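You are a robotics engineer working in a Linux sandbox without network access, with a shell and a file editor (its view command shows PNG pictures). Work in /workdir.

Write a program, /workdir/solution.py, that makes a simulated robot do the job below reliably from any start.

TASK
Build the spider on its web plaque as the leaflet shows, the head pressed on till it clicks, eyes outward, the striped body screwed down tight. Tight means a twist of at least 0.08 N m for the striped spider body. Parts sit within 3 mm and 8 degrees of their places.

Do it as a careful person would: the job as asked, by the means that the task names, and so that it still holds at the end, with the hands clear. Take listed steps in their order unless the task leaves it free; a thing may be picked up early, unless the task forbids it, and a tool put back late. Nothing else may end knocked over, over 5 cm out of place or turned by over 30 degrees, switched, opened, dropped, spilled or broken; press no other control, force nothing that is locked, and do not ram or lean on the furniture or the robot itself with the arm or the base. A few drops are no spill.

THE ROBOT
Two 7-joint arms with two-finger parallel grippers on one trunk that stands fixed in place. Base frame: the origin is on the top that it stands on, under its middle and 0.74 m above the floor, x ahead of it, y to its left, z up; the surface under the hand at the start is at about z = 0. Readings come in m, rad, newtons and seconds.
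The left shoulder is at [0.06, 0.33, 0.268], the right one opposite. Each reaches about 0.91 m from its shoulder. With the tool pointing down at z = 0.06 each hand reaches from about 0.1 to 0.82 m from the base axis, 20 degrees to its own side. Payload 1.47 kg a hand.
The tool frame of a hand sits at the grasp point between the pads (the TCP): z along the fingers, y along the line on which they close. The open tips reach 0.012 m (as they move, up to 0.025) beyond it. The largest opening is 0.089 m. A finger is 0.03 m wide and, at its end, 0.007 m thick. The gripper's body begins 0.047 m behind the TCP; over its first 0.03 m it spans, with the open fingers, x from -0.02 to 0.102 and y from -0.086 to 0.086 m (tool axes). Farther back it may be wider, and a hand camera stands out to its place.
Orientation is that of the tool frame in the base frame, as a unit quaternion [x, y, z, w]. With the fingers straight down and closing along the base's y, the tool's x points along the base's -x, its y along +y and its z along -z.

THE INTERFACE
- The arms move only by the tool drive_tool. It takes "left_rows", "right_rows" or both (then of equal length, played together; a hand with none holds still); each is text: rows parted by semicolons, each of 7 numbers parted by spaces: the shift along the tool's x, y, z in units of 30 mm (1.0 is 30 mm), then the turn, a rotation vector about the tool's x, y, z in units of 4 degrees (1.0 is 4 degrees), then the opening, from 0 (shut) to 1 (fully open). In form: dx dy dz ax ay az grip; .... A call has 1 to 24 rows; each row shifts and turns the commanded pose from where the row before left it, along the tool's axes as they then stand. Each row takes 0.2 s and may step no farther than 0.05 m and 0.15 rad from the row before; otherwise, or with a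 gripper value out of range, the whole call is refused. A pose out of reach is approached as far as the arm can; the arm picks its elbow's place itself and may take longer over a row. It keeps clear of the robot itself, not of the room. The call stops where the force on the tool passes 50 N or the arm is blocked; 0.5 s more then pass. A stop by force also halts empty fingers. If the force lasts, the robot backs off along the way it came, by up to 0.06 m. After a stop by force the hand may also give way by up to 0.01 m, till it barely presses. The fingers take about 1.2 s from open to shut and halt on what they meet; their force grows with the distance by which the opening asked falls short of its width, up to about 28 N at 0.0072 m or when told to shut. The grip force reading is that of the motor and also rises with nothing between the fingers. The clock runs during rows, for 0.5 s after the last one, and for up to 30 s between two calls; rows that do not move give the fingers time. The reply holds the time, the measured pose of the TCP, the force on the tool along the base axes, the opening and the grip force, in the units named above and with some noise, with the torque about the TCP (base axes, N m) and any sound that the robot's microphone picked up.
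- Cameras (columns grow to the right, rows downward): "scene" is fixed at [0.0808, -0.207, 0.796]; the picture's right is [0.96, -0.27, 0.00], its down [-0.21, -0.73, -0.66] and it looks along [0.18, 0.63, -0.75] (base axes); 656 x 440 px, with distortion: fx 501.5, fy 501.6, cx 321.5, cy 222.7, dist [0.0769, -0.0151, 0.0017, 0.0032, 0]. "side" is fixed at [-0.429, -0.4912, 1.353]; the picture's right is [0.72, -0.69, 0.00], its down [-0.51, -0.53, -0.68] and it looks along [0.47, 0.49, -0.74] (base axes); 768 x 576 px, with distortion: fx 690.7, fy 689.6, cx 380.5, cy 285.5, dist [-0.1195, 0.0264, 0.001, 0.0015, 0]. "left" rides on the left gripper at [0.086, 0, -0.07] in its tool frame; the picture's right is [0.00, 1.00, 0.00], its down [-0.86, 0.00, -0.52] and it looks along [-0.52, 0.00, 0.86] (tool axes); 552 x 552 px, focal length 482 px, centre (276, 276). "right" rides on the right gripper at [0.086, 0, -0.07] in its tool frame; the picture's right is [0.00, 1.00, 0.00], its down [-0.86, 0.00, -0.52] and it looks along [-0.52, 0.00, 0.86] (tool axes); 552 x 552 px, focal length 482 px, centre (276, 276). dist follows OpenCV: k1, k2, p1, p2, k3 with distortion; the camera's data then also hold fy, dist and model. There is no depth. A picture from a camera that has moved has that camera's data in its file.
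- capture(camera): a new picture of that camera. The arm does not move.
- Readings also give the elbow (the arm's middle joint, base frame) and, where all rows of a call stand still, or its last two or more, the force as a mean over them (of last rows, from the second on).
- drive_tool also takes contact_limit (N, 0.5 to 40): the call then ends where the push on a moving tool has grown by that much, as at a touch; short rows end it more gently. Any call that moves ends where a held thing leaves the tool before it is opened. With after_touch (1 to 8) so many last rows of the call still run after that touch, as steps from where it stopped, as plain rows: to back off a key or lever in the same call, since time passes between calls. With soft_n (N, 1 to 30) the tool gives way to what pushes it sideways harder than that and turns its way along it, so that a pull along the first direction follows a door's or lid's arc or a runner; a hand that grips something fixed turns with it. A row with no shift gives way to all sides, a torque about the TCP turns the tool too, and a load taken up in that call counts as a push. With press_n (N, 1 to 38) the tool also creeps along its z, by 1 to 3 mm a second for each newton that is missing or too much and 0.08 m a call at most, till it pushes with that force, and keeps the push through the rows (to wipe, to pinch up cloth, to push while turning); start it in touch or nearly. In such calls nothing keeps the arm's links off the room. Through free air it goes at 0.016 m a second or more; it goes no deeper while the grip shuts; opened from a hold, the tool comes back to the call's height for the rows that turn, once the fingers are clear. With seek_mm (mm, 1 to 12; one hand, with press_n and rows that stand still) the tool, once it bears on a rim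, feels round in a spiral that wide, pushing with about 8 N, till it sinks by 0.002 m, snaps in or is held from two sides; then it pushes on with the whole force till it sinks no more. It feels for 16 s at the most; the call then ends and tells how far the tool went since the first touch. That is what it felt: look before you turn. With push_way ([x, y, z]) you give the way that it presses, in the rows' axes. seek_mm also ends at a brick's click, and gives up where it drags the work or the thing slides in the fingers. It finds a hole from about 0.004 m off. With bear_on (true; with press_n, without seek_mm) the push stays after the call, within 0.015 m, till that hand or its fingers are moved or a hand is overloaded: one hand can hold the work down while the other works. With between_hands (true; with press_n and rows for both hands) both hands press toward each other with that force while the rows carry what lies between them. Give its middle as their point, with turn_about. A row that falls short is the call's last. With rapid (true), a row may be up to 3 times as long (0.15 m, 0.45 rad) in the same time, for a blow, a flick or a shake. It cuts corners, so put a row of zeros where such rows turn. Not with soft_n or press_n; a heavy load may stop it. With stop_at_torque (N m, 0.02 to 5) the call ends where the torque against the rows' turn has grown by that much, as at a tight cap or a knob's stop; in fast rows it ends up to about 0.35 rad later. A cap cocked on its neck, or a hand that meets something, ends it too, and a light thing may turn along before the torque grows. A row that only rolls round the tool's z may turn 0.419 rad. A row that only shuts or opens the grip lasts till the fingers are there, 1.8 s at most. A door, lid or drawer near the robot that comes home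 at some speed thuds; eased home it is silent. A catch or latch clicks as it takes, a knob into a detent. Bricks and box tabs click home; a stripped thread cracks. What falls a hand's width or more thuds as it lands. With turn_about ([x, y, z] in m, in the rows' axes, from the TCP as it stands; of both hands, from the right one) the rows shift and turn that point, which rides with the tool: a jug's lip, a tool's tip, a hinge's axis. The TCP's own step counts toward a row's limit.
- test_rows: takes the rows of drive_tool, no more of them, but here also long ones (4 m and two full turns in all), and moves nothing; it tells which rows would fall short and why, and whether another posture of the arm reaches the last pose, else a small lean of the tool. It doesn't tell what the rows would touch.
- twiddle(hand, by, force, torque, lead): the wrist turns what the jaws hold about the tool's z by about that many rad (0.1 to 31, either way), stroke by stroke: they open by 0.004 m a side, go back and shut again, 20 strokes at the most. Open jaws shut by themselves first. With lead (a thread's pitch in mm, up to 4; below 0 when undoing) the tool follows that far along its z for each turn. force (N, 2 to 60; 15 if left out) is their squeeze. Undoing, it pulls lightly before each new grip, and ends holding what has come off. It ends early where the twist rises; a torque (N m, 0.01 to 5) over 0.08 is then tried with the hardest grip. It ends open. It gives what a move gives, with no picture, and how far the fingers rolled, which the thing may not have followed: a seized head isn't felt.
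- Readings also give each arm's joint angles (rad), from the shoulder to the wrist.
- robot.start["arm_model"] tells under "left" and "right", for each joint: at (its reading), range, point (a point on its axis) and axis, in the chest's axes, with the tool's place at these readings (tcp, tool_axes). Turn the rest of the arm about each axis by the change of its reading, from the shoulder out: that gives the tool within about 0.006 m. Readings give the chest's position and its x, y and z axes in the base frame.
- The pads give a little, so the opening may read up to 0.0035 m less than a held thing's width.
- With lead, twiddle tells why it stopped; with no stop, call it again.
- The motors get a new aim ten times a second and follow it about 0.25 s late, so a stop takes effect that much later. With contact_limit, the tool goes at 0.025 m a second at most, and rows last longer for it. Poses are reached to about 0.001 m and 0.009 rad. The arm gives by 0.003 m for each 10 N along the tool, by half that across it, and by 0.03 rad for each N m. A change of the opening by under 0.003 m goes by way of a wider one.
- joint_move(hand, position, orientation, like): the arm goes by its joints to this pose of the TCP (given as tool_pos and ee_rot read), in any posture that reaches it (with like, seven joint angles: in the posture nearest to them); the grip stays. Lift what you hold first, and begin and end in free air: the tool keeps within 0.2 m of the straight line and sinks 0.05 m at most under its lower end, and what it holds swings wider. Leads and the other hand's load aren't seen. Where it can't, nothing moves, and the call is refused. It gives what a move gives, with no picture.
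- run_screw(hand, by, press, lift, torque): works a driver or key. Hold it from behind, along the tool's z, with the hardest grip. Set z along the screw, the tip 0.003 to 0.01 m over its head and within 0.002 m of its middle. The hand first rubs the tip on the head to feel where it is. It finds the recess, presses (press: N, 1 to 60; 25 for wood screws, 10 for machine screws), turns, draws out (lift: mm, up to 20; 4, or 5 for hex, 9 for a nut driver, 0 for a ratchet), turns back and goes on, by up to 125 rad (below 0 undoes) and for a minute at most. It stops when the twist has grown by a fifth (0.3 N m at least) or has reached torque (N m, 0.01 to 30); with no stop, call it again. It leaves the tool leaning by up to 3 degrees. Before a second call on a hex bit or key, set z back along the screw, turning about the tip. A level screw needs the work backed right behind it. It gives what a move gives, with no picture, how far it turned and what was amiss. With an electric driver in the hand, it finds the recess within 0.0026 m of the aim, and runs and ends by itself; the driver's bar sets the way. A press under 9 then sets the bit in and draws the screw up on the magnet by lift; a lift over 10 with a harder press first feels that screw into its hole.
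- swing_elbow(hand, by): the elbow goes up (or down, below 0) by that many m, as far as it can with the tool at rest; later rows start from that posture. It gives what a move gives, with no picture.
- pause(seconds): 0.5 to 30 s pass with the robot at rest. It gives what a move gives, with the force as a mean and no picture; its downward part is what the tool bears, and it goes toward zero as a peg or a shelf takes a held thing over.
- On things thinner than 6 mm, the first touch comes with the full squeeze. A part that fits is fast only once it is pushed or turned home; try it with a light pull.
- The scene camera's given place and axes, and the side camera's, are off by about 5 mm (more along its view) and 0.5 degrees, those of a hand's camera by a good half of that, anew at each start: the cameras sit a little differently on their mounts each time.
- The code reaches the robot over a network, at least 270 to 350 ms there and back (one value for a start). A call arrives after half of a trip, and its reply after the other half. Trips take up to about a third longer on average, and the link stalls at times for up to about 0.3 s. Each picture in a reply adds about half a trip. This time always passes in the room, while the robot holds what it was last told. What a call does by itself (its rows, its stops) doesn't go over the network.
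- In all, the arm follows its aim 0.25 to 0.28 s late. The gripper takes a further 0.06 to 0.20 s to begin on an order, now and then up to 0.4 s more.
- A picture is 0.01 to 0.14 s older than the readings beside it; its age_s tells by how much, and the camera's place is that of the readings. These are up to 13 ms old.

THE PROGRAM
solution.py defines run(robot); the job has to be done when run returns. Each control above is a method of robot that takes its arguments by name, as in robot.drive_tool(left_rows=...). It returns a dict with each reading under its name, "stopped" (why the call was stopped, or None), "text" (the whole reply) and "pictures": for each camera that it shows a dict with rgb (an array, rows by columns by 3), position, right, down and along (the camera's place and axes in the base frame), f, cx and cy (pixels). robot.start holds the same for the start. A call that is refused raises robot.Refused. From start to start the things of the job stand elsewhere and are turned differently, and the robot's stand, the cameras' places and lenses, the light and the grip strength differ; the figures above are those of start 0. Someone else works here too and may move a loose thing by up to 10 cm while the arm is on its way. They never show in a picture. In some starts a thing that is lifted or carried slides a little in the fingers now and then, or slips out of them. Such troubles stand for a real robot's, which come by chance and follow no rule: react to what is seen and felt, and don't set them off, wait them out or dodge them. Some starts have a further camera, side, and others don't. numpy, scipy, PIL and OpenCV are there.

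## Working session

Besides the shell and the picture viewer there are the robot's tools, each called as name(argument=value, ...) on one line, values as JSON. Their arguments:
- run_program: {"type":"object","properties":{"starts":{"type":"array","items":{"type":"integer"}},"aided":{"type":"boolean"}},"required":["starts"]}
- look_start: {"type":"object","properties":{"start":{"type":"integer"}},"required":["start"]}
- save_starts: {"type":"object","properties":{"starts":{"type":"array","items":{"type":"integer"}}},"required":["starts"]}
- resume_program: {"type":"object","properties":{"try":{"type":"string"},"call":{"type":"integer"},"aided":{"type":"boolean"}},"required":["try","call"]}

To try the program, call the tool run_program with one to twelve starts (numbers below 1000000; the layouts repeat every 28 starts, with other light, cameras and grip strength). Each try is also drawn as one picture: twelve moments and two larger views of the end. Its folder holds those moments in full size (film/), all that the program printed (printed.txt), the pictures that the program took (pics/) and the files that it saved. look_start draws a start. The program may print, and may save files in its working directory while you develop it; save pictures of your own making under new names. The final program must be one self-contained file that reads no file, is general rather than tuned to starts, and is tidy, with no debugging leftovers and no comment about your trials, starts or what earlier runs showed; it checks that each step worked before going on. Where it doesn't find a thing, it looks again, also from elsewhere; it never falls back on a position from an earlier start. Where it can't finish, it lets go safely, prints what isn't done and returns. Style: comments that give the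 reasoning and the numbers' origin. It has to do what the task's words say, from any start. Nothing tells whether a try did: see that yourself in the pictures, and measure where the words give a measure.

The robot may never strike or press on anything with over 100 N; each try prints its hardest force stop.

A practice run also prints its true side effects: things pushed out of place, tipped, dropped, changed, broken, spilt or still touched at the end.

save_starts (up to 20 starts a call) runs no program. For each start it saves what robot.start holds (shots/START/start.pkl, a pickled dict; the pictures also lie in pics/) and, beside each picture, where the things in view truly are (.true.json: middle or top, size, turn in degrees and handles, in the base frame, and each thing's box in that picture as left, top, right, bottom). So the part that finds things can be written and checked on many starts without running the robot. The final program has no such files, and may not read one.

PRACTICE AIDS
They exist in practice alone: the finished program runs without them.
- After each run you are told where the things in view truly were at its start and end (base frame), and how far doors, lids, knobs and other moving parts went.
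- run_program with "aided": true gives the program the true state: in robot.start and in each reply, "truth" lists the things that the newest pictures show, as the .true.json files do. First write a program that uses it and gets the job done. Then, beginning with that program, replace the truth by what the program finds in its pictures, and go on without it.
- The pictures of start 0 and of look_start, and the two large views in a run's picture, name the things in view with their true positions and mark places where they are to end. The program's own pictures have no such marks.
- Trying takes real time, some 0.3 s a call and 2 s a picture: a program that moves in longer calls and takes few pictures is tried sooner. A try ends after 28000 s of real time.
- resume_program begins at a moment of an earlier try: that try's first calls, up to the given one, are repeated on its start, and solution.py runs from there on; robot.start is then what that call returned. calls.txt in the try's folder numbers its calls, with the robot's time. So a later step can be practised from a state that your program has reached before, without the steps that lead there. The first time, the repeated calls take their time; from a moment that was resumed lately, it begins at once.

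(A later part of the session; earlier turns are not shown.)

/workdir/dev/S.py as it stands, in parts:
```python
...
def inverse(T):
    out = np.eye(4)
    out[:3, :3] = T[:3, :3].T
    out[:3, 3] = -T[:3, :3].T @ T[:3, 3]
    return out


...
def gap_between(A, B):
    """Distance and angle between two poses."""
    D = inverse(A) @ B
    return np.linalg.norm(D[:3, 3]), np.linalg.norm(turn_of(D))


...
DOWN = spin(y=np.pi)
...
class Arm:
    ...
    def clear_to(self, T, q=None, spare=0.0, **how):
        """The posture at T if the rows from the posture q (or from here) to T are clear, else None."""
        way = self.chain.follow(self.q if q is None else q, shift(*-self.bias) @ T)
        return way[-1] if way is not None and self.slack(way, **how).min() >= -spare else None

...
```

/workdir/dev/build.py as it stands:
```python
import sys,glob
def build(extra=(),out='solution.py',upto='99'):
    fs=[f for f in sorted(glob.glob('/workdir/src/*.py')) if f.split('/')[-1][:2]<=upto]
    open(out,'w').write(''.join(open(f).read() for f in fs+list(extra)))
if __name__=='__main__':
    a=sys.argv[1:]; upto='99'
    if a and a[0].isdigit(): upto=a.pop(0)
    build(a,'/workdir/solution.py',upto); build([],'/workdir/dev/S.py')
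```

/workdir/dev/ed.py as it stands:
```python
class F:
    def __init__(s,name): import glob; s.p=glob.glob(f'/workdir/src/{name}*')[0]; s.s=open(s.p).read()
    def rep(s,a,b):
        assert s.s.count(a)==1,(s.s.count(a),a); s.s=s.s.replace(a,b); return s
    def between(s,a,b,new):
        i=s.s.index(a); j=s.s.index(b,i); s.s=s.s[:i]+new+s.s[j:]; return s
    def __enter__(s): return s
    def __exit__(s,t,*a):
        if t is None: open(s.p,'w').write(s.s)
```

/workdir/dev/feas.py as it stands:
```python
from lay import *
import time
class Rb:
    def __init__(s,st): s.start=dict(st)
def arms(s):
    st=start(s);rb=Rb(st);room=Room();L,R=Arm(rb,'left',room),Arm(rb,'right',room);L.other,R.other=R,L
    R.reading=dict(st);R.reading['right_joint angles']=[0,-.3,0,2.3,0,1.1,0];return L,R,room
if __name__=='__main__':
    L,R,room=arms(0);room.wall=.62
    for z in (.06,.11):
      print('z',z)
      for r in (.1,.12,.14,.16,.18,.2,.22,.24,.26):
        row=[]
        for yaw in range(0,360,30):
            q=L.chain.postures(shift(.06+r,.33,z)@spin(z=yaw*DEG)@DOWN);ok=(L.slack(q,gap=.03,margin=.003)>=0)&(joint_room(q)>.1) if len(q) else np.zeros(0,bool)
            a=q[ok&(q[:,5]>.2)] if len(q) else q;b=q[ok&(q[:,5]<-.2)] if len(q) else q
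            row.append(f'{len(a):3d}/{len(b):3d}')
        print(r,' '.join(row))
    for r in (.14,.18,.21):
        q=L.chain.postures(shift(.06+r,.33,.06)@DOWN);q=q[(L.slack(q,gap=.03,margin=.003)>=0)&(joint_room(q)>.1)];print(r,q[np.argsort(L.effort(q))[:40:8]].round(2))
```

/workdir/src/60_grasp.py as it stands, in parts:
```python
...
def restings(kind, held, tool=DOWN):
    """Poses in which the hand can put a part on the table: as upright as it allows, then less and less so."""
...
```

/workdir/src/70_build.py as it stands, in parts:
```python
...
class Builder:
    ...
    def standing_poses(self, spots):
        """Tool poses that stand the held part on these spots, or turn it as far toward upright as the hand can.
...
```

```bash
cd /workdir; cat > dev/e2.py <<'E'
from ed import F
with F('70') as f:
    f.rep('''            rest = next(restings(kind, inverse(grasp.held)), T)
''','''            rest = next(restings(kind, inverse(grasp.held)), DOWN)
''')
    f.rep('''    def standing_poses(self, spots):''','''    def standing_poses(self, spots, turns=range(0, 360, 30)):''')
    f.rep('''product(rests, spots, range(0, 360, 30))''','''product(rests, spots, turns)''')
    f.rep('''            T = min(self.standing_poses([(0, spot)]), key=lambda p: gap_between(p[1], T)[1])[1]
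            if arm.clear_to(T, **how) is not None:
                break
''','''            poses = sorted(self.standing_poses([(0, spot)], (0,)), key=lambda p: p[0])
            T = next((T for _, T in poses if arm.clear_to(T, **how) is not None), None)
            if T is not None:
                break
''')
E
cd dev; python3 e2.py; cd ..; python3 dev/build.py; cat dev/feas2.py; cat src/10_kin.py | sed -n '1,45p;75,213p'
```

```text
# offline: best way to take every part near the column/wall in each layout, from true poses
from feas import *
import S,time
S.log=lambda *a,**k:None
class Rb2(Rb):
    class Refused(Exception): pass
def builder(s):
    b=Builder(Rb2(start(s)));b.idle.reading=dict(b.idle.reading);b.idle.reading['right_joint angles']=[0,-.3,0,2.3,0,1.1,0]
    P=parts(s);b.sight.plaque=[T for k,T,t in P if k=='plaque'][0]
    b.sight.loose=[Part(k,T,.9) for k,T,t in P if k!='plaque'];b.room.things=b.sight.things();return b
if __name__=='__main__':
  for s in map(int,sys.argv[1:]):
    b=builder(s);arm=b.arm;sight=b.sight;o=[]
    for part in sight.loose:
        v=part.centre[:2]-[.06,.33];r=np.hypot(*v);kind=part.kind
        if r>.15 and b.room.wall-part.centre[1]>.1 and b.room.free(part.centre[None])[0]>.08: continue
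        number=[k for k,_ in SEATS].index(kind);t0=time.time()
        for opening, margin in ((OPEN[kind], 2.5 * MM), (RELEASE[kind] + 3 * MM, -2 * MM)):
            how=dict(gap=opening,margin=margin,things=sight.things(but=part),floor=2.5*MM-margin)
            poses=b.grasp_poses(part,number,how)
            w=next(arm.ways_in([p[:2] for p in poses],back_and_up,**how),None)
            if w: break
        if w:
            c,T,g=next(p for p in poses if p[1] is w[1]);roll=gap_between(g.at,g.held)[1]/DEG
            o.append(f"{kind} r{r*1000:.0f} f{b.room.free(part.centre[None])[0]*1000:.0f}: c{np.min(c):.0f}{'D' if g.direct else '-'} w{g.width*1000:.0f} sl{slant(T)/DEG:.0f} ro{roll:.0f} q6{w[0][5]:.1f}{' tight' if margin<0 else ''} {time.time()-t0:.0f}s")
        else: o.append(f"{kind} r{r*1000:.0f} f{b.room.free(part.centre[None])[0]*1000:.0f}: NONE({len(poses)})")
    print(s,' | '.join(o),flush=True)


# ---------------------------------------------------------------------------------------------------------------
# The arms: kinematics, shape and clearance
# ---------------------------------------------------------------------------------------------------------------

# robot.start["arm_model"] turned back to zero readings, from the shoulder: the arm then points straight up, and its
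# joints turn about z and y by turns.  The left arm is the right one's mirror image, so its z joints count backward.
JOINT_POINTS = np.array([[0, 0, 0], [0, 0, 0], [0, 0, .293], [.0525, 0, .293],
                         [-.025, 0, .6355], [-.025, 0, .6355], [-.101, 0, .7325]])
TOOL_AT_ZERO = pose((-.101, 0, .8824), (0, 0, np.pi))
JOINT_LOW = np.array([-3.054, -2.024, -3.054, -0.052, -3.054, -1.658, -3.054])
JOINT_HIGH = np.array([3.054, 2.059, 3.054, 3.159, 3.054, 3.106, 3.054])
SHOULDER = {"left": np.array([.06, .33, .268]), "right": np.array([.06, -.33, .268])}
SIDE = {"left": 1.0, "right": -1.0}

# The left arm's links at zero readings as capsules (link, end, end, radius), matched to its outline in the fixed
# cameras' pictures to about 10 mm.  The column (links 0 and 1) is shaped as test_rows has it: the robot keeps its
# hand SELF_MARGIN away from these.
SELF_MARGIN = 12 * MM
LINK_CAPSULES = [
    (0, (.017, 0, -.26), (.017, 0, -.198), .058), (0, (.009, .003, -.19), (.009, .003, -.12), .054),
    (0, (-.05, 0, -.235), (-.08, 0, -.235), .025),
    (1, (.007, 0, -.085), (.006, 0, -.006), .048), (1, (0, -.04, 0), (0, -.04, 0), .048),
    (2, (0, -.08, 0), (0, -.08, .10), .047), (2, (0, -.04, .115), (0, 0, .13), .047),
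    (2, (0, 0, .17), (0, 0, .17), .046), (3, (.01, 0, .215), (.0525, -.01, .293), .047),
    (3, (.0525, .04, .293), (.0525, .04, .293), .046), (4, (.0525, .08, .293), (-.02, .075, .39), .044),
    (4, (-.025, .035, .395), (-.025, 0, .40), .044), (4, (-.025, 0, .44), (-.025, 0, .475), .042),
    (5, (-.025, 0, .505), (-.025, 0, .505), .041), (5, (-.025, .04, .54), (-.025, .065, .575), .028),
    (5, (-.025, .065, .605), (-.025, .063, .6355), .033), (6, (-.025, .035, .6355), (-.025, 0, .6355), .04),
    (6, (-.063, 0, .648), (-.063, 0, .648), .042), (6, (-.101, 0, .625), (-.101, 0, .715), .04)]
# The mast between the arms and its foot, in the base frame, from the same pictures.
MAST_CAPSULES = [((0, 0, .02), (0, 0, .05), .052), ((-.07, 0, .095), (.055, 0, .095), .035),
                 ((0, 0, .1), (-.16, 0, .72), .024), ((-.16, -.04, .8), (-.16, .04, .8), .08)]
# The leaflet is an A3 sheet that leans back on a stand: 0.265 high, so its top is 0.134 behind its foot.
LEAFLET_WIDTH, LEAFLET_HEIGHT, LEAFLET_SLOPE = 0.42, 0.265, 0.134 / 0.265


def beads(a, b, radius, spacing=0.9):
    """A capsule as a row of spheres (x, y, z, radius)."""
    count = int(np.ceil(np.linalg.norm(np.subtract(a, b)) / (spacing * radius))) + 1
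    return np.c_[np.linspace(a, b, count), np.full(count, radius)]


def fingertip(gap):
    R[..., i, j] = -R[..., j, i]
    return R


class Chain:
    """Kinematics of one arm, for many postures at once."""

    def __init__(self, hand):
        self.shoulder = SHOULDER[hand]
        self.signs = np.array([-SIDE[hand], 1] * 3 + [-SIDE[hand]])
        rows = [(*bead, k) for k, a, b, r in LINK_CAPSULES for bead in beads(a, b, r, 0.5 if k < 3 else 0.9)]
        foot = [(.05 * np.cos(a), .05 * np.sin(a), -.268, .013, 0) for a in np.arange(16) * np.pi / 8]
        self.links = np.array(foot + rows) * [1, SIDE[hand], 1, 1, 1]

    def frames(self, q):
        """Rotation and shift of links 0 to 7 away from their places at zero readings."""
        q = np.atleast_2d(q) * self.signs
        R, t = [np.tile(np.eye(3), (len(q), 1, 1))], [np.tile(self.shoulder, (len(q), 1))]
        for i, point in enumerate(JOINT_POINTS):
            R.append(R[-1] @ about(1 if i % 2 else 2, q[:, i]))
            t.append(t[-1] + (R[-2] - R[-1]) @ point)
        return np.stack(R, 1), np.stack(t, 1)

    def tool(self, q):
        R, t = self.frames(q)
        T = np.eye(4)
        T[:3, :3], T[:3, 3] = R[0, 7], t[0, 7]
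        return T @ TOOL_AT_ZERO

    def spheres(self, q, in_hand):
        """Centres, radii and link numbers of the arm's spheres and of those given in the tool frame."""
        R, t = self.frames(q)
        table = np.vstack([self.links, np.c_[apply(TOOL_AT_ZERO, in_hand[:, :3]), in_hand[:, 3], np.full(len(in_hand), 7)]])
        link = table[:, 4].astype(int)
        centres = [table[link == k, :3] @ R[:, k].transpose(0, 2, 1) + t[:, k, None] for k in range(8)]
        return np.concatenate(centres, 1), table[:, 3], link

    def postures(self, T, rolls=None):
        """All postures that reach T, for a list of angles of joint 7.

        Joint 7 fixes the wrist's centre and joint 6's axis.  The wrist's distance from the shoulder gives the elbow's
        bend.  The forearm lies on a cone round that line and is square to joint 6's axis: two ways at most.  The
        shoulder has two ways to hold each of them.
        """
        rolls = np.arange(-3.0, 3.01, 0.04) if rolls is None else np.atleast_1d(rolls)
        R7 = T[:3, :3] @ TOOL_AT_ZERO[:3, :3].T
        R6 = R7 @ about(2, -rolls * self.signs[6])
        flange = T[:3, 3] + R7 @ (JOINT_POINTS[6] - TOOL_AT_ZERO[:3, 3])
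        wrist = flange + R6 @ (JOINT_POINTS[5] - JOINT_POINTS[6]) - self.shoulder
        upper, fore = JOINT_POINTS[3], JOINT_POINTS[4] - JOINT_POINTS[3]
        a, b = np.linalg.norm(upper), np.linalg.norm(fore)
        bend = (np.sum(wrist ** 2, 1) - a * a - b * b) / (2 * a * b)
        q4 = np.arccos(np.clip(bend, -1, 1)) + np.arctan2(upper[0], upper[2]) - np.arctan2(fore[0], fore[2])
        R34 = about(1, q4)
        line = unit(np.einsum("nji,j->ni", R34, upper) + fore)          # shoulder to wrist, in link 4's axes
        u, axis6 = unit(wrist), R6[:, :, 1]
        along = np.sum(axis6 * u, 1)
        e1 = unit(axis6 - along[:, None] * u)
        e2 = np.cross(u, e1)
        c = -line[:, 2] * along / np.maximum(np.abs(line[:, 0]) * np.sqrt(np.maximum(1 - along ** 2, 0)), 1e-9)
        valid = (np.abs(bend) <= 1) & (np.abs(c) <= 1)
        out = []
        for way in (-1, 1):
            side = c[:, None] * e1 + way * np.sqrt(np.maximum(1 - c * c, 0))[:, None] * e2
            z4 = line[:, 2:] * u + np.abs(line[:, :1]) * side
            x4 = unit((u - line[:, 2:] * z4) * np.sign(line[:, :1]))
            R4 = np.stack([x4, np.cross(z4, x4), z4], 2)
            W, S = R4.transpose(0, 2, 1) @ R6, R4 @ R34.transpose(0, 2, 1)
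            q5, q6 = np.arctan2(-W[:, 0, 1], W[:, 1, 1]), np.arctan2(-W[:, 2, 0], W[:, 2, 2])
            for s in (-1, 1):
                q = np.c_[np.arctan2(s * S[:, 1, 2], s * S[:, 0, 2]), s * np.arccos(np.clip(S[:, 2, 2], -1, 1)),
                          np.arctan2(s * S[:, 2, 1], -s * S[:, 2, 0]), q4, q5, q6, rolls * self.signs[6]]
                out.append((q * self.signs)[valid])
        q = np.vstack(out)
        return q[joint_room(q) > 0]

    def follow(self, q, T, steps=4):
        """The postures on the way from q to the pose T by least joint motion, as the robot's own rows go."""
        q, way = np.array(q, float), []
        start = self.tool(q)
        D = inverse(start) @ T
        for k in range(1, steps + 1):
            aim = start @ pose(D[:3, 3] * k / steps, turn_of(D) * k / steps)
            for _ in range(3):
                R, t = self.frames(q)
                now = self.tool(q)
                axes = np.array([R[0, i][:, 1 if i % 2 else 2] for i in range(7)]) * self.signs[:, None]
                points = np.einsum("nij,nj->ni", R[0, :7], JOINT_POINTS) + t[0, :7]
                J = np.c_[np.cross(axes, now[:3, 3] - points), 0.3 * axes].T
                error = np.r_[aim[:3, 3] - now[:3, 3], 0.3 * turn_of(aim @ inverse(now))]
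                q = q + J.T @ np.linalg.solve(J @ J.T + 1e-5 * np.eye(6), error)
            way.append(q)
        return np.array(way) if gap_between(self.tool(q), T)[0] < MM else None


def joint_room(q):
    """How far each posture's tightest joint is from its end."""
    q = np.atleast_2d(q)
    return np.minimum(q - JOINT_LOW, JOINT_HIGH - q).min(1)


def nearest(centres, radii, others, other_radii):
    """Least distance between two sets of spheres, for each posture."""
    square = (np.sum(centres ** 2, -1)[..., None] + np.sum(others ** 2, -1)[..., None, :]
              - 2 * centres @ np.swapaxes(others, -1, -2))
    return (np.sqrt(np.maximum(square, 0)) - radii[:, None] - np.asarray(other_radii)).min((1, 2))


class Room:
    """What an arm has to keep clear of, as far as it has been seen."""

    def __init__(self):
        self.wall = np.inf            # y of the wall at the table's left end
        self.front = np.inf           # x of the wall behind the leaflets
        self.leaflets = []            # poses: the middle of the lower edge, with x pointing behind the sheet
        self.things = np.zeros((0, 4))
        self.mast = np.vstack([beads(a, b, r) for a, b, r in MAST_CAPSULES])

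    def free(self, points):
        """How far each point is from the walls and the leaflets."""
        d = np.minimum(self.wall - points[..., 1], self.front - points[..., 0])
        for leaflet in self.leaflets:
            x, y, z = np.moveaxis(apply(inverse(leaflet), points), -1, 0)
            ahead = np.maximum((LEAFLET_SLOPE * z - x) / np.hypot(1, LEAFLET_SLOPE), z - LEAFLET_HEIGHT)
            beside = np.abs(y) - LEAFLET_WIDTH / 2
            d = np.minimum(d, np.where((ahead > 0) & (beside > 0), np.hypot(ahead, beside), np.maximum(ahead, beside)))
        return d

    def distance(self, centres, radii, floor=0.0):
        """For each posture, the spheres' least distance from a level floor and from the rest, which is known to 5 mm."""
        return (np.minimum(self.free(centres) - 5 * MM, centres[..., 2] - floor) - radii).min(-1)

    def hides(self, eye, points):
        """Whether a wall, a leaflet or the robot's foot stands between the eye and each point."""
        way = np.linspace(np.broadcast_to(eye, np.shape(points)), points, 30)
        hidden = self.free(way) < 0
        for x, y, top in [(0, 0, 0.12)] + list(SHOULDER.values()):
            hidden |= (np.hypot(way[..., 0] - x, way[..., 1] - y) < 0.055) & (way[..., 2] < top + 0.05)
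        return hidden.any(0)
```

run_program(starts=[40,54,43,30,31,32,34,35,37,38,39,41])

```text
start 40: the program crashed; ended at 282 s after 127 calls; force stops 0; side effects: spider long is still touched; picture: runs/026_start40/film.png
truly, at the start (base frame, m): web plaque middle [0.269, 0.368, 0.02], turned 16.0 degrees; long spider leg middle [0.103, 0.42, 0.021], turned -160.0 degrees; long spider leg middle [0.081, 0.54, 0.021], turned 123.0 degrees; long spider leg middle [0.282, 0.624, 0.023], turned 97.0 degrees; long spider leg middle [0.334, 0.544, 0.023], turned 105.0 degrees; short spider leg middle [0.358, 0.123, 0.019], turned 167.0 degrees; short spider leg middle [0.237, 0.084, 0.019], turned -118.0 degrees; short spider leg middle [0.407, 0.178, 0.019], turned -105.0 degrees; short spider leg middle [0.429, 0.452, 0.019], turned -75.0 degrees; spider head middle [0.407, 0.522, 0.014], turned 157.0 degrees; striped spider body middle [0.086, 0.227, 0.021], turned -139.0 degrees; flat skeleton foot middle [0.36, -0.02, 0.006], turned -93.0 degrees; shin bone middle [0.28, -0.02, 0.006], turned -76.0 degrees; upper arm bone middle [0.36, -0.075, 0.006], turned -97.0 degrees; flat skeleton hand middle [0.28, -0.075, 0.006], turned -96.0 degrees; long leg holder middle [0.258, 0.558, 0.007], turned 72.0 degrees
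truly, at the end (base frame, m): web plaque middle [0.267, 0.366, 0.02], turned 16.0 degrees; long spider leg middle [0.102, 0.419, 0.085], turned -160.0 degrees; long spider leg middle [0.081, 0.54, 0.021], turned 123.0 degrees; long spider leg middle [0.282, 0.624, 0.023], turned 97.0 degrees; long spider leg middle [0.334, 0.544, 0.023], turned 105.0 degrees; short spider leg middle [0.226, 0.345, 0.027], turned -152.0 degrees; short spider leg middle [0.221, 0.373, 0.027], turned 172.0 degrees; short spider leg middle [0.313, 0.369, 0.027], turned 4.0 degrees; short spider leg middle [0.303, 0.396, 0.027], turned 39.0 degrees; spider head middle [0.28, 0.32, 0.022], turned 17.0 degrees; striped spider body middle [0.086, 0.227, 0.021], turned -139.0 degrees; long leg holder middle [0.258, 0.558, 0.007], turned 72.0 degrees; short leg holder middle [0.24, 0.186, 0.007], turned -90.0 degrees; coffin plaque middle [0.29, -0.21, 0.01], turned -90.0 degrees; skeleton leaflet middle [0.559, -0.26, 0.133], turned -90.0 degrees; spider leaflet middle [0.564, 0.359, 0.133], turned -92.0 degrees
Traceback (most recent call last):
  File "solution.py", line 2213, in run
    builder.build()
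    ~~~~~~~~~~~~~^^
  File "solution.py", line 2183, in build
    self.step()
    ~~~~~~~~~^^
  File "solution.py", line 2174, in step
    self.set_down()
    ~~~~~~~~~~~~~^^
  File "solution.py", line 1910, in set_down
    T = arm.enter(self.standing_poses(spots), lambda T: back_and_up(T)[::-1], **how)
                  ~~~~~~~~~~~~~~~~~~~^^^^^^^
  File "solution.py", line 1895, in standing_poses
    rests += [(15, on_table(kind, raised(now, now[:3, 1] * np.sign(now[2, 1]))))] * (lean(now) > 0.15)
             ~~~~~~~~~~~~~~~~~~~~~~~~~~~~~~~~~~~~~~~~~~~~~~~~~~~~~~~~~~~~~~~~~~~~~^~~~~~~~~~~~~~~~~~~~
TypeError: can't multiply sequence by non-int of type 'numpy.bool'

start 54: the program ran to its end; ended at 701 s after 293 calls; force stops 0; side effects: none; picture: runs/026_start54/film.png
truly, at the start (base frame, m): web plaque middle [0.283, 0.154, 0.02], turned -89.0 degrees; long spider leg middle [0.112, 0.124, 0.021], turned -176.0 degrees; long spider leg middle [0.424, 0.223, 0.021], turned 85.0 degrees; long spider leg middle [0.134, -0.021, 0.021], turned -93.0 degrees; long spider leg middle [0.399, 0.315, 0.021], turned 12.0 degrees; short spider leg middle [0.272, -0.089, 0.019], turned -14.0 degrees; short spider leg middle [0.137, -0.115, 0.019], turned 80.0 degrees; short spider leg middle [0.269, -0.028, 0.023], turned -179.0 degrees; short spider leg middle [0.143, 0.214, 0.019], turned -40.0 degrees; spider head middle [0.039, 0.175, 0.014], turned -170.0 degrees; striped spider body middle [0.397, -0.047, 0.021], turned -25.0 degrees; spider leaflet middle [0.556, 0.162, 0.133], turned -88.0 degrees; long leg holder middle [0.24, 0.334, 0.007], turned 90.0 degrees; short leg holder middle [0.24, -0.014, 0.007], turned -90.0 degrees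; flat skeleton foot middle [0.36, -0.22, 0.006], turned -93.0 degrees; shin bone middle [0.28, -0.22, 0.006], turned -76.0 degrees
truly, at the end (base frame, m): web plaque middle [0.282, 0.152, 0.02], turned -90.0 degrees; long spider leg middle [0.328, 0.126, 0.029], turned -30.0 degrees; long spider leg middle [0.243, 0.117, 0.029], turned -138.0 degrees; long spider leg middle [0.327, 0.179, 0.029], turned 30.0 degrees; long spider leg middle [0.242, 0.188, 0.029], turned 138.0 degrees; short spider leg middle [0.272, 0.198, 0.027], turned 102.0 degrees; short spider leg middle [0.3, 0.195, 0.027], turned 68.0 degrees; short spider leg middle [0.301, 0.11, 0.027], turned -65.0 degrees; short spider leg middle [0.272, 0.107, 0.027], turned -102.0 degrees; spider head middle [0.234, 0.152, 0.022], turned -90.0 degrees; striped spider body middle [0.282, 0.152, 0.051], turned 95.0 degrees; short leg holder middle [0.24, -0.014, 0.007], turned -90.0 degrees; long leg holder middle [0.24, 0.334, 0.007], turned 90.0 degrees; spider leaflet middle [0.556, 0.162, 0.133], turned -88.0 degrees; flat skeleton hand middle [0.28, -0.275, 0.006], turned -96.0 degrees; coffin plaque middle [0.29, -0.41, 0.01], turned -90.0 degrees
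The spider is built and its body is tight.

start 43: the program crashed; ended at 351 s after 158 calls; force stops 0; side effects: spider short is still touched; picture: runs/026_start43/film.png
truly, at the start (base frame, m): web plaque middle [0.274, 0.263, 0.02], turned -94.0 degrees; long spider leg middle [0.08, 0.157, 0.021], turned -159.0 degrees; long spider leg middle [0.33, 0.491, 0.023], turned 98.0 degrees; long spider leg middle [0.07, 0.418, 0.021], turned -18.0 degrees; long spider leg middle [0.422, 0.492, 0.021], turned 88.0 degrees; short spider leg middle [0.247, -0.012, 0.019], turned 12.0 degrees; short spider leg middle [0.496, 0.037, 0.019], turned -26.0 degrees; short spider leg middle [0.331, -0.032, 0.019], turned -127.0 degrees; short spider leg middle [0.076, 0.221, 0.019], turned -38.0 degrees; spider head middle [0.414, 0.308, 0.014], turned -26.0 degrees; striped spider body middle [0.401, 0.111, 0.021], turned -131.0 degrees; spider leaflet middle [0.565, 0.319, 0.133], turned -91.0 degrees; long leg holder middle [0.255, 0.486, 0.007], turned 88.0 degrees; flat skeleton foot middle [0.36, -0.12, 0.006], turned -93.0 degrees; short leg holder middle [0.24, 0.086, 0.007], turned -90.0 degrees; shin bone middle [0.28, -0.12, 0.006], turned -76.0 degrees
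truly, at the end (base frame, m): web plaque middle [0.274, 0.262, 0.02], turned -94.0 degrees; long spider leg middle [0.08, 0.157, 0.021], turned -159.0 degrees; long spider leg middle [0.33, 0.491, 0.023], turned 98.0 degrees; long spider leg middle [0.07, 0.418, 0.021], turned -18.0 degrees; long spider leg middle [0.422, 0.492, 0.021], turned 88.0 degrees; short spider leg middle [0.29, 0.218, 0.027], turned -70.0 degrees; short spider leg middle [0.297, 0.305, 0.079], turned 62.0 degrees; short spider leg middle [0.268, 0.308, 0.027], turned 98.0 degrees; short spider leg middle [0.261, 0.217, 0.027], turned -106.0 degrees; spider head middle [0.226, 0.265, 0.022], turned -94.0 degrees; striped spider body middle [0.401, 0.111, 0.021], turned -131.0 degrees; long leg holder middle [0.255, 0.486, 0.007], turned 88.0 degrees; short leg holder middle [0.24, 0.086, 0.007], turned -90.0 degrees; spider leaflet middle [0.565, 0.319, 0.133], turned -91.0 degrees; coffin plaque middle [0.29, -0.31, 0.01], turned -90.0 degrees; skeleton leaflet middle [0.559, -0.36, 0.133], turned -90.0 degrees
Traceback (most recent call last):
  File "solution.py", line 2213, in run
    builder.build()
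    ~~~~~~~~~~~~~^^
  File "solution.py", line 2183, in build
    self.step()
    ~~~~~~~~~^^
  File "solution.py", line 2174, in step
    self.set_down()
    ~~~~~~~~~~~~~^^
  File "solution.py", line 1910, in set_down
    T = arm.enter(self.standing_poses(spots), lambda T: back_and_up(T)[::-1], **how)
                  ~~~~~~~~~~~~~~~~~~~^^^^^^^
  File "solution.py", line 1895, in standing_poses
    rests += [(15, on_table(kind, raised(now, now[:3, 1] * np.sign(now[2, 1]))))] * (lean(now) > 0.15)
             ~~~~~~~~~~~~~~~~~~~~~~~~~~~~~~~~~~~~~~~~~~~~~~~~~~~~~~~~~~~~~~~~~~~~~^~~~~~~~~~~~~~~~~~~~
TypeError: can't multiply sequence by non-int of type 'numpy.bool'

start 30: the program ran to its end; ended at 215 s after 84 calls; force stops 0; side effects: none; picture: runs/026_start30/film.png
truly, at the start (base frame, m): web plaque middle [0.323, 0.295, 0.02], turned -87.0 degrees; long spider leg middle [0.324, 0.504, 0.023], turned 99.0 degrees; long spider leg middle [0.283, 0.59, 0.021], turned -9.0 degrees; long spider leg middle [0.123, 0.512, 0.021], turned -92.0 degrees; long spider leg middle [0.435, 0.542, 0.021], turned 132.0 degrees; short spider leg middle [0.254, 0.007, 0.019], turned -15.0 degrees; short spider leg middle [0.177, 0.263, 0.019], turned 153.0 degrees; short spider leg middle [0.433, 0.14, 0.019], turned -159.0 degrees; short spider leg middle [0.457, 0.388, 0.019], turned 60.0 degrees; spider head middle [0.157, 0.422, 0.014], turned -51.0 degrees; striped spider body middle [0.443, 0.032, 0.021], turned -83.0 degrees; flat skeleton foot middle [0.41, -0.07, 0.006], turned -93.0 degrees; shin bone middle [0.33, -0.07, 0.006], turned -76.0 degrees; short leg holder middle [0.29, 0.136, 0.007], turned -90.0 degrees; upper arm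 bone middle [0.41, -0.125, 0.006], turned -97.0 degrees; long leg holder middle [0.312, 0.459, 0.007], turned 90.0 degrees
truly, at the end (base frame, m): web plaque middle [0.365, 0.437, 0.044], turned 110.0 degrees; long spider leg middle [0.317, 0.502, 0.023], turned 99.0 degrees; long spider leg middle [0.283, 0.59, 0.021], turned -9.0 degrees; long spider leg middle [0.435, 0.542, 0.021], turned 132.0 degrees; short spider leg middle [0.254, 0.007, 0.019], turned -15.0 degrees; short spider leg middle [0.177, 0.263, 0.019], turned 153.0 degrees; short spider leg middle [0.433, 0.14, 0.019], turned -159.0 degrees; short spider leg middle [0.457, 0.388, 0.019], turned 60.0 degrees; spider head middle [0.408, 0.456, 0.043], turned 112.0 degrees; striped spider body middle [0.443, 0.032, 0.021], turned -83.0 degrees; long leg holder middle [0.312, 0.459, 0.007], turned 90.0 degrees; spider leaflet middle [0.604, 0.376, 0.133], turned -94.0 degrees; short leg holder middle [0.29, 0.136, 0.007], turned -90.0 degrees; coffin plaque middle [0.34, -0.26, 0.01], turned -90.0 degrees; skeleton leaflet middle [0.609, -0.31, 0.133], turned -90.0 degrees; flat skeleton hand middle [0.33, -0.125, 0.006], turned -96.0 degrees
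Not done: the plaque is not to be found.  Not in place: head, short leg, short leg, short leg, short leg, long leg, long leg, long leg, long leg, body.  The body is not tight.

start 31: the program ran to its end; ended at 649 s after 282 calls; force stops 0; side effects: none; picture: runs/026_start31/film.png
truly, at the start (base frame, m): web plaque middle [0.368, 0.305, 0.02], turned -1.0 degrees; long spider leg middle [0.359, 0.565, 0.021], turned 175.0 degrees; long spider leg middle [0.246, 0.304, 0.021], turned 103.0 degrees; long spider leg middle [0.414, 0.482, 0.021], turned 70.0 degrees; short spider leg middle [0.089, 0.234, 0.019], turned 54.0 degrees; short spider leg middle [0.154, 0.288, 0.019], turned 131.0 degrees; short spider leg middle [0.192, 0.376, 0.019], turned 169.0 degrees; short spider leg middle [0.462, 0.094, 0.019], turned -30.0 degrees; spider head middle [0.455, 0.561, 0.014], turned -4.0 degrees; striped spider body middle [0.415, 0.164, 0.021], turned 3.0 degrees; long leg holder middle [0.29, 0.484, 0.007], turned 90.0 degrees; flat skeleton foot middle [0.41, -0.07, 0.006], turned -93.0 degrees; spider leaflet middle [0.613, 0.324, 0.133], turned -89.0 degrees; upper arm bone middle [0.41, -0.125, 0.006], turned -97.0 degrees; shin bone middle [0.33, -0.07, 0.006], turned -76.0 degrees; flat skeleton hand middle [0.33, -0.125, 0.006], turned -96.0 degrees
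truly, at the end (base frame, m): web plaque middle [0.372, 0.302, 0.02], turned 0.0 degrees; long spider leg middle [0.346, 0.348, 0.029], turned 120.0 degrees; long spider leg middle [0.337, 0.263, 0.029], turned -132.0 degrees; long spider leg middle [0.408, 0.263, 0.029], turned -47.0 degrees; long spider leg middle [0.399, 0.348, 0.029], turned 60.0 degrees; short spider leg middle [0.33, 0.321, 0.027], turned 156.0 degrees; short spider leg middle [0.326, 0.292, 0.027], turned -167.0 degrees; short spider leg middle [0.415, 0.321, 0.027], turned 25.0 degrees; short spider leg middle [0.418, 0.292, 0.027], turned -12.0 degrees; spider head middle [0.372, 0.254, 0.022], turned 2.0 degrees; striped spider body middle [0.372, 0.302, 0.051], turned 3.0 degrees; spider leaflet middle [0.613, 0.324, 0.133], turned -89.0 degrees; short leg holder middle [0.29, 0.136, 0.007], turned -90.0 degrees; long leg holder middle [0.29, 0.484, 0.007], turned 90.0 degrees; coffin plaque middle [0.34, -0.26, 0.01], turned -90.0 degrees; skeleton leaflet middle [0.609, -0.31, 0.133], turned -90.0 degrees
The spider is built and its body is tight.

start 32: the program ran to its end; ended at 910 s after 390 calls; force stops 0; side effects: none; picture: runs/026_start32/film.png
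truly, at the start (base frame, m): web plaque middle [0.332, 0.215, 0.02], turned -91.0 degrees; long spider leg middle [0.184, 0.367, 0.021], turned -94.0 degrees; long spider leg middle [0.148, 0.205, 0.021], turned 146.0 degrees; long spider leg middle [0.462, 0.432, 0.021], turned 31.0 degrees; long spider leg middle [0.288, 0.419, 0.023], turned 159.0 degrees; short spider leg middle [0.184, -0.006, 0.021], turned -73.0 degrees; short spider leg middle [0.421, -0.053, 0.019], turned 105.0 degrees; short spider leg middle [0.163, 0.129, 0.019], turned -102.0 degrees; short spider leg middle [0.475, 0.223, 0.019], turned 0.0 degrees; spider head middle [0.272, 0.487, 0.014], turned 151.0 degrees; striped spider body middle [0.461, 0.023, 0.021], turned 166.0 degrees; long leg holder middle [0.307, 0.378, 0.007], turned 90.0 degrees; spider leaflet middle [0.62, 0.292, 0.133], turned -88.0 degrees; flat skeleton foot middle [0.41, -0.17, 0.006], turned -93.0 degrees; short leg holder middle [0.259, -0.001, 0.007], turned -92.0 degrees; shin bone middle [0.33, -0.17, 0.006], turned -76.0 degrees
truly, at the end (base frame, m): web plaque middle [0.335, 0.212, 0.02], turned -91.0 degrees; long spider leg middle [0.381, 0.238, 0.029], turned 29.0 degrees; long spider leg middle [0.38, 0.186, 0.029], turned -31.0 degrees; long spider leg middle [0.296, 0.248, 0.029], turned 137.0 degrees; long spider leg middle [0.296, 0.177, 0.029], turned -139.0 degrees; short spider leg middle [0.355, 0.254, 0.027], turned 65.0 degrees; short spider leg middle [0.326, 0.258, 0.027], turned 101.0 degrees; short spider leg middle [0.325, 0.167, 0.027], turned -102.0 degrees; short spider leg middle [0.354, 0.17, 0.027], turned -66.0 degrees; spider head middle [0.287, 0.213, 0.022],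 turned -91.0 degrees; striped spider body middle [0.335, 0.212, 0.051], turned -104.0 degrees; long leg holder middle [0.307, 0.378, 0.007], turned 90.0 degrees; short leg holder middle [0.259, -0.001, 0.007], turned -92.0 degrees; spider leaflet middle [0.62, 0.292, 0.133], turned -88.0 degrees; coffin plaque middle [0.34, -0.36, 0.01], turned -90.0 degrees; flat skeleton hand middle [0.33, -0.225, 0.006], turned -96.0 degrees
The spider is built and its body is tight.

start 34: the program ran to its end; ended at 698 s after 296 calls; force stops 0; side effects: none; picture: runs/026_start34/film.png
truly, at the start (base frame, m): web plaque middle [0.34, 0.28, 0.02], turned -2.0 degrees; long spider leg middle [0.154, 0.394, 0.021], turned -143.0 degrees; long spider leg middle [0.116, 0.065, 0.021], turned -122.0 degrees; long spider leg middle [0.443, 0.46, 0.021], turned -121.0 degrees; long spider leg middle [0.359, 0.154, 0.021], turned 171.0 degrees; short spider leg middle [0.477, 0.161, 0.019], turned -111.0 degrees; short spider leg middle [0.429, 0.066, 0.019], turned 83.0 degrees; short spider leg middle [0.145, 0.233, 0.019], turned 88.0 degrees; short spider leg middle [0.198, 0.214, 0.019], turned 69.0 degrees; spider head middle [0.372, 0.517, 0.014], turned -160.0 degrees; striped spider body middle [0.523, 0.046, 0.021], turned -44.0 degrees; spider leaflet middle [0.61, 0.338, 0.133], turned -88.0 degrees; long leg holder middle [0.29, 0.434, 0.007], turned 90.0 degrees; flat skeleton foot middle [0.41, -0.12, 0.006], turned -93.0 degrees; upper arm bone middle [0.41, -0.175, 0.006], turned -97.0 degrees; shin bone middle [0.33, -0.12, 0.006], turned -76.0 degrees
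truly, at the end (base frame, m): web plaque middle [0.338, 0.281, 0.02], turned -5.0 degrees; long spider leg middle [0.299, 0.245, 0.029], turned -137.0 degrees; long spider leg middle [0.315, 0.329, 0.029], turned 115.0 degrees; long spider leg middle [0.368, 0.325, 0.029], turned 55.0 degrees; long spider leg middle [0.37, 0.239, 0.029], turned -52.0 degrees; short spider leg middle [0.382, 0.297, 0.027], turned 20.0 degrees; short spider leg middle [0.292, 0.275, 0.027], turned -172.0 degrees; short spider leg middle [0.297, 0.304, 0.027], turned 151.0 degrees; short spider leg middle [0.382, 0.268, 0.027], turned -17.0 degrees; spider head middle [0.334, 0.233, 0.022], turned -4.0 degrees; striped spider body middle [0.338, 0.281, 0.051], turned -169.0 degrees; long leg holder middle [0.29, 0.434, 0.007], turned 90.0 degrees; short leg holder middle [0.29, 0.086, 0.007], turned -90.0 degrees; spider leaflet middle [0.61, 0.338, 0.133], turned -88.0 degrees; coffin plaque middle [0.34, -0.31, 0.01], turned -90.0 degrees; flat skeleton hand middle [0.33, -0.175, 0.006], turned -96.0 degrees
The spider is built and its body is tight.

start 35: the program crashed; ended at 459 s after 206 calls; force stops 0; side effects: spider short is still touched; picture: runs/026_start35/film.png
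truly, at the start (base frame, m): web plaque middle [0.323, 0.299, 0.02], turned -77.0 degrees; long spider leg middle [0.527, 0.562, 0.021], turned 85.0 degrees; long spider leg middle [0.313, 0.502, 0.023], turned 71.0 degrees; long spider leg middle [0.095, 0.483, 0.021], turned 169.0 degrees; long spider leg middle [0.456, 0.306, 0.021], turned 91.0 degrees; short spider leg middle [0.139, 0.224, 0.019], turned 160.0 degrees; short spider leg middle [0.462, 0.453, 0.019], turned 136.0 degrees; short spider leg middle [0.12, 0.052, 0.019], turned 124.0 degrees; short spider leg middle [0.384, 0.024, 0.019], turned 81.0 degrees; spider head middle [0.407, 0.507, 0.014], turned 172.0 degrees; striped spider body middle [0.433, 0.125, 0.021], turned 81.0 degrees; flat skeleton foot middle [0.41, -0.07, 0.006], turned -93.0 degrees; shin bone middle [0.33, -0.07, 0.006], turned -76.0 degrees; short leg holder middle [0.29, 0.136, 0.007], turned -90.0 degrees; upper arm bone middle [0.41, -0.125, 0.006], turned -97.0 degrees; flat skeleton hand middle [0.33, -0.125, 0.006], turned -96.0 degrees
truly, at the end (base frame, m): web plaque middle [0.32, 0.301, 0.02], turned -79.0 degrees; long spider leg middle [0.527, 0.562, 0.021], turned 85.0 degrees; long spider leg middle [0.313, 0.502, 0.023], turned 71.0 degrees; long spider leg middle [0.095, 0.483, 0.021], turned 169.0 degrees; long spider leg middle [0.456, 0.306, 0.021], turned 91.0 degrees; short spider leg middle [0.318, 0.254, 0.027], turned -92.0 degrees; short spider leg middle [0.462, 0.453, 0.019], turned 136.0 degrees; short spider leg middle [0.115, 0.049, 0.082], turned 119.0 degrees; short spider leg middle [0.384, 0.024, 0.019], turned 81.0 degrees; spider head middle [0.273, 0.292, 0.022], turned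 -76.0 degrees; striped spider body middle [0.433, 0.125, 0.021], turned 81.0 degrees; forearm bone middle [0.245, -0.07, 0.006], turned -77.0 degrees; short leg holder middle [0.29, 0.136, 0.007], turned -90.0 degrees; thigh bone middle [0.245, -0.125, 0.006], turned -103.0 degrees; shin bone middle [0.33, -0.07, 0.006], turned -76.0 degrees; flat skeleton hand middle [0.33, -0.125, 0.006], turned -96.0 degrees
Traceback (most recent call last):
  File "solution.py", line 2213, in run
    builder.build()
    ~~~~~~~~~~~~~^^
  File "solution.py", line 2183, in build
    self.step()
    ~~~~~~~~~^^
  File "solution.py", line 2174, in step
    self.set_down()
    ~~~~~~~~~~~~~^^
  File "solution.py", line 1910, in set_down
    T = arm.enter(self.standing_poses(spots), lambda T: back_and_up(T)[::-1], **how)
                  ~~~~~~~~~~~~~~~~~~~^^^^^^^
  File "solution.py", line 1895, in standing_poses
    rests += [(15, on_table(kind, raised(now, now[:3, 1] * np.sign(now[2, 1]))))] * (lean(now) > 0.15)
             ~~~~~~~~~~~~~~~~~~~~~~~~~~~~~~~~~~~~~~~~~~~~~~~~~~~~~~~~~~~~~~~~~~~~~^~~~~~~~~~~~~~~~~~~~
TypeError: can't multiply sequence by non-int of type 'numpy.bool'

start 37: the program crashed; ended at 527 s after 209 calls; force stops 0; side effects: spider long is still touched; picture: runs/026_start37/film.png
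truly, at the start (base frame, m): web plaque middle [0.326, 0.288, 0.02], turned -89.0 degrees; long spider leg middle [0.47, 0.5, 0.021], turned -71.0 degrees; long spider leg middle [0.317, 0.473, 0.025], turned 65.0 degrees; long spider leg middle [0.159, 0.478, 0.021], turned 156.0 degrees; long spider leg middle [0.151, 0.246, 0.021], turned 48.0 degrees; short spider leg middle [0.318, 0.13, 0.023], turned 90.0 degrees; short spider leg middle [0.156, 0.175, 0.019], turned -132.0 degrees; short spider leg middle [0.476, 0.381, 0.019], turned 73.0 degrees; short spider leg middle [0.181, 0.357, 0.019], turned 60.0 degrees; spider head middle [0.23, 0.576, 0.014], turned -80.0 degrees; striped spider body middle [0.491, 0.028, 0.021], turned 0.0 degrees; long leg holder middle [0.334, 0.465, 0.007], turned 65.0 degrees; spider leaflet middle [0.62, 0.302, 0.133], turned -89.0 degrees; flat skeleton foot middle [0.41, -0.07, 0.006], turned -93.0 degrees; shin bone middle [0.33, -0.07, 0.006], turned -76.0 degrees; upper arm bone middle [0.41, -0.125, 0.006], turned -97.0 degrees
truly, at the end (base frame, m): web plaque middle [0.313, 0.295, 0.02], turned -88.0 degrees; long spider leg middle [0.47, 0.5, 0.021], turned -71.0 degrees; long spider leg middle [0.275, 0.258, 0.029], turned -135.0 degrees; long spider leg middle [0.159, 0.478, 0.021], turned 156.0 degrees; long spider leg middle [0.355, 0.274, 0.045], turned -26.0 degrees; short spider leg middle [0.333, 0.253, 0.027], turned -64.0 degrees; short spider leg middle [0.33, 0.338, 0.027], turned 68.0 degrees; short spider leg middle [0.302, 0.34, 0.027], turned 104.0 degrees; short spider leg middle [0.305, 0.249, 0.027], turned -99.0 degrees; striped spider body middle [0.491, 0.028, 0.021], turned 0.0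 degrees; short leg holder middle [0.29, 0.136, 0.007], turned -90.0 degrees; long leg holder middle [0.333, 0.465, 0.007], turned 65.0 degrees; spider leaflet middle [0.62, 0.302, 0.133], turned -89.0 degrees; shin bone middle [0.33, -0.07, 0.006], turned -76.0 degrees; flat skeleton foot middle [0.41, -0.07, 0.006], turned -93.0 degrees; coffin plaque middle [0.34, -0.26, 0.01], turned -90.0 degrees
Traceback (most recent call last):
  File "solution.py", line 2213, in run
    builder.build()
    ~~~~~~~~~~~~~^^
  File "solution.py", line 2183, in build
    self.step()
    ~~~~~~~~~^^
  File "solution.py", line 2174, in step
    self.set_down()
    ~~~~~~~~~~~~~^^
  File "solution.py", line 1910, in set_down
    T = arm.enter(self.standing_poses(spots), lambda T: back_and_up(T)[::-1], **how)
                  ~~~~~~~~~~~~~~~~~~~^^^^^^^
  File "solution.py", line 1895, in standing_poses
    rests += [(15, on_table(kind, raised(now, now[:3, 1] * np.sign(now[2, 1]))))] * (lean(now) > 0.15)
             ~~~~~~~~~~~~~~~~~~~~~~~~~~~~~~~~~~~~~~~~~~~~~~~~~~~~~~~~~~~~~~~~~~~~~^~~~~~~~~~~~~~~~~~~~
TypeError: can't multiply sequence by non-int of type 'numpy.bool'

start 38: the program ran to its end; ended at 665 s after 285 calls; force stops 0; side effects: none; picture: runs/026_start38/film.png
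truly, at the start (base frame, m): web plaque middle [0.324, 0.188, 0.02], turned -90.0 degrees; long spider leg middle [0.474, 0.465, 0.021], turned -65.0 degrees; long spider leg middle [0.169, 0.347, 0.021], turned 144.0 degrees; long spider leg middle [0.253, 0.386, 0.023], turned 103.0 degrees; long spider leg middle [0.145, 0.148, 0.021], turned 47.0 degrees; short spider leg middle [0.47, 0.194, 0.019], turned 105.0 degrees; short spider leg middle [0.399, 0.067, 0.019], turned -166.0 degrees; short spider leg middle [0.136, 0.229, 0.019], turned -164.0 degrees; short spider leg middle [0.164, -0.054, 0.021], turned -90.0 degrees; spider head middle [0.478, 0.333, 0.014], turned 176.0 degrees; striped spider body middle [0.428, -0.048, 0.021], turned 92.0 degrees; long leg holder middle [0.313, 0.371, 0.007], turned 101.0 degrees; spider leaflet middle [0.624, 0.225, 0.133], turned -89.0 degrees; flat skeleton foot middle [0.41, -0.17, 0.006], turned -93.0 degrees; upper arm bone middle [0.41, -0.225, 0.006], turned -97.0 degrees; shin bone middle [0.33, -0.17, 0.006], turned -76.0 degrees
truly, at the end (base frame, m): web plaque middle [0.318, 0.189, 0.02], turned -90.0 degrees; long spider leg middle [0.278, 0.225, 0.029], turned 138.0 degrees; long spider leg middle [0.278, 0.154, 0.029], turned -139.0 degrees; long spider leg middle [0.364, 0.216, 0.029], turned 30.0 degrees; long spider leg middle [0.363, 0.163, 0.029], turned -30.0 degrees; short spider leg middle [0.336, 0.147, 0.027], turned -66.0 degrees; short spider leg middle [0.308, 0.144, 0.027], turned -101.0 degrees; short spider leg middle [0.308, 0.235, 0.027], turned 102.0 degrees; short spider leg middle [0.337, 0.232, 0.027], turned 66.0 degrees; spider head middle [0.27, 0.19, 0.022],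 turned -91.0 degrees; striped spider body middle [0.318, 0.189, 0.051], turned -179.0 degrees; short leg holder middle [0.216, 0.013, 0.007], turned -75.0 degrees; long leg holder middle [0.313, 0.371, 0.007], turned 101.0 degrees; spider leaflet middle [0.624, 0.225, 0.133], turned -89.0 degrees; coffin plaque middle [0.34, -0.36, 0.01], turned -90.0 degrees; flat skeleton hand middle [0.33, -0.225, 0.006], turned -96.0 degrees
The spider is built and its body is tight.

start 39: the program crashed; ended at 714 s after 283 calls; force stops 0; side effects: spider short is still touched; picture: runs/026_start39/film.png
truly, at the start (base frame, m): web plaque middle [0.393, 0.32, 0.02], turned -84.0 degrees; long spider leg middle [0.192, 0.561, 0.021], turned 60.0 degrees; long spider leg middle [0.413, 0.471, 0.021], turned 46.0 degrees; long spider leg middle [0.164, 0.434, 0.021], turned 87.0 degrees; long spider leg middle [0.272, 0.596, 0.021], turned 27.0 degrees; short spider leg middle [0.176, 0.34, 0.019], turned -179.0 degrees; short spider leg middle [0.213, 0.27, 0.019], turned -64.0 degrees; short spider leg middle [0.243, 0.351, 0.019], turned 161.0 degrees; short spider leg middle [0.485, 0.138, 0.019], turned 171.0 degrees; spider head middle [0.444, 0.183, 0.014], turned 90.0 degrees; striped spider body middle [0.067, 0.225, 0.021], turned -163.0 degrees; spider leaflet middle [0.615, 0.412, 0.133], turned -89.0 degrees; flat skeleton foot middle [0.41, -0.07, 0.006], turned -93.0 degrees; long leg holder middle [0.29, 0.484, 0.007], turned 90.0 degrees; upper arm bone middle [0.41, -0.125, 0.006], turned -97.0 degrees; short leg holder middle [0.29, 0.136, 0.007], turned -90.0 degrees
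truly, at the end (base frame, m): web plaque middle [0.394, 0.32, 0.02], turned -84.0 degrees; long spider leg middle [0.192, 0.561, 0.021], turned 60.0 degrees; long spider leg middle [0.413, 0.471, 0.021], turned 46.0 degrees; long spider leg middle [0.15, 0.434, 0.006], turned 80.0 degrees; long spider leg middle [0.272, 0.596, 0.021], turned 27.0 degrees; short spider leg middle [0.379, 0.364, 0.027], turned 110.0 degrees; short spider leg middle [0.417, 0.28, 0.027], turned -60.0 degrees; short spider leg middle [0.389, 0.274, 0.027], turned -96.0 degrees; short spider leg middle [0.438, 0.091, 0.079], turned 83.0 degrees; spider head middle [0.346, 0.315, 0.022], turned -84.0 degrees; striped spider body middle [0.067, 0.225, 0.021], turned -163.0 degrees; short leg holder middle [0.29, 0.136, 0.007], turned -90.0 degrees; flat skeleton foot middle [0.41, -0.07, 0.006], turned -93.0 degrees; shin bone middle [0.33, -0.07, 0.006], turned -76.0 degrees; upper arm bone middle [0.41, -0.125, 0.006], turned -97.0 degrees; flat skeleton hand middle [0.33, -0.125, 0.006], turned -96.0 degrees
Traceback (most recent call last):
  File "solution.py", line 2213, in run
    builder.build()
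    ~~~~~~~~~~~~~^^
  File "solution.py", line 2183, in build
    self.step()
    ~~~~~~~~~^^
  File "solution.py", line 2174, in step
    self.set_down()
    ~~~~~~~~~~~~~^^
  File "solution.py", line 1910, in set_down
    T = arm.enter(self.standing_poses(spots), lambda T: back_and_up(T)[::-1], **how)
                  ~~~~~~~~~~~~~~~~~~~^^^^^^^
  File "solution.py", line 1895, in standing_poses
    rests += [(15, on_table(kind, raised(now, now[:3, 1] * np.sign(now[2, 1]))))] * (lean(now) > 0.15)
             ~~~~~~~~~~~~~~~~~~~~~~~~~~~~~~~~~~~~~~~~~~~~~~~~~~~~~~~~~~~~~~~~~~~~~^~~~~~~~~~~~~~~~~~~~
TypeError: can't multiply sequence by non-int of type 'numpy.bool'

start 41: the program crashed; ended at 441 s after 198 calls; force stops 0; side effects: spider long is still touched; picture: runs/026_start41/film.png
truly, at the start (base frame, m): web plaque middle [0.327, 0.397, 0.02], turned -96.0 degrees; long spider leg middle [0.292, 0.697, 0.021], turned 11.0 degrees; long spider leg middle [0.221, 0.56, 0.023], turned -115.0 degrees; long spider leg middle [0.463, 0.56, 0.021], turned -22.0 degrees; long spider leg middle [0.131, 0.525, 0.021], turned -42.0 degrees; short spider leg middle [0.185, 0.462, 0.019], turned -17.0 degrees; short spider leg middle [0.237, 0.187, 0.023], turned 151.0 degrees; short spider leg middle [0.172, 0.35, 0.019], turned -96.0 degrees; short spider leg middle [0.416, 0.177, 0.019], turned -98.0 degrees; spider head middle [0.471, 0.639, 0.014], turned 93.0 degrees; striped spider body middle [0.452, 0.25, 0.021], turned 175.0 degrees; flat skeleton foot middle [0.41, 0.03, 0.006], turned -93.0 degrees; upper arm bone middle [0.41, -0.025, 0.006], turned -97.0 degrees; shin bone middle [0.33, 0.03, 0.006], turned -76.0 degrees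; flat skeleton hand middle [0.33, -0.025, 0.006], turned -96.0 degrees; forearm bone middle [0.245, 0.03, 0.006], turned -77.0 degrees
truly, at the end (base frame, m): web plaque middle [0.321, 0.393, 0.02], turned -97.0 degrees; long spider leg middle [0.296, 0.695, 0.086], turned 11.0 degrees; long spider leg middle [0.363, 0.362, 0.029], turned -37.0 degrees; long spider leg middle [0.278, 0.362, 0.029], turned -145.0 degrees; long spider leg middle [0.287, 0.433, 0.029], turned 131.0 degrees; short spider leg middle [0.306, 0.349, 0.027], turned -109.0 degrees; short spider leg middle [0.345, 0.433, 0.027], turned 59.0 degrees; short spider leg middle [0.336, 0.349, 0.027], turned -71.0 degrees; short spider leg middle [0.317, 0.44, 0.027], turned 95.0 degrees; spider head middle [0.274, 0.399, 0.022], turned -98.0 degrees; striped spider body middle [0.452, 0.25, 0.021], turned 175.0 degrees; long leg holder middle [0.29, 0.584, 0.007], turned 90.0 degrees; spider leaflet middle [0.618, 0.44, 0.133], turned -89.0 degrees; coffin plaque middle [0.34, -0.16, 0.01], turned -90.0 degrees; skeleton leaflet middle [0.609, -0.21, 0.133], turned -90.0 degrees
Traceback (most recent call last):
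  File "solution.py", line 2213, in run
    builder.build()
    ~~~~~~~~~~~~~^^
  File "solution.py", line 2183, in build
    self.step()
    ~~~~~~~~~^^
  File "solution.py", line 2174, in step
    self.set_down()
    ~~~~~~~~~~~~~^^
  File "solution.py", line 1910, in set_down
    T = arm.enter(self.standing_poses(spots), lambda T: back_and_up(T)[::-1], **how)
                  ~~~~~~~~~~~~~~~~~~~^^^^^^^
  File "solution.py", line 1895, in standing_poses
    rests += [(15, on_table(kind, raised(now, now[:3, 1] * np.sign(now[2, 1]))))] * (lean(now) > 0.15)
             ~~~~~~~~~~~~~~~~~~~~~~~~~~~~~~~~~~~~~~~~~~~~~~~~~~~~~~~~~~~~~~~~~~~~~^~~~~~~~~~~~~~~~~~~~
TypeError: can't multiply sequence by non-int of type 'numpy.bool'
```

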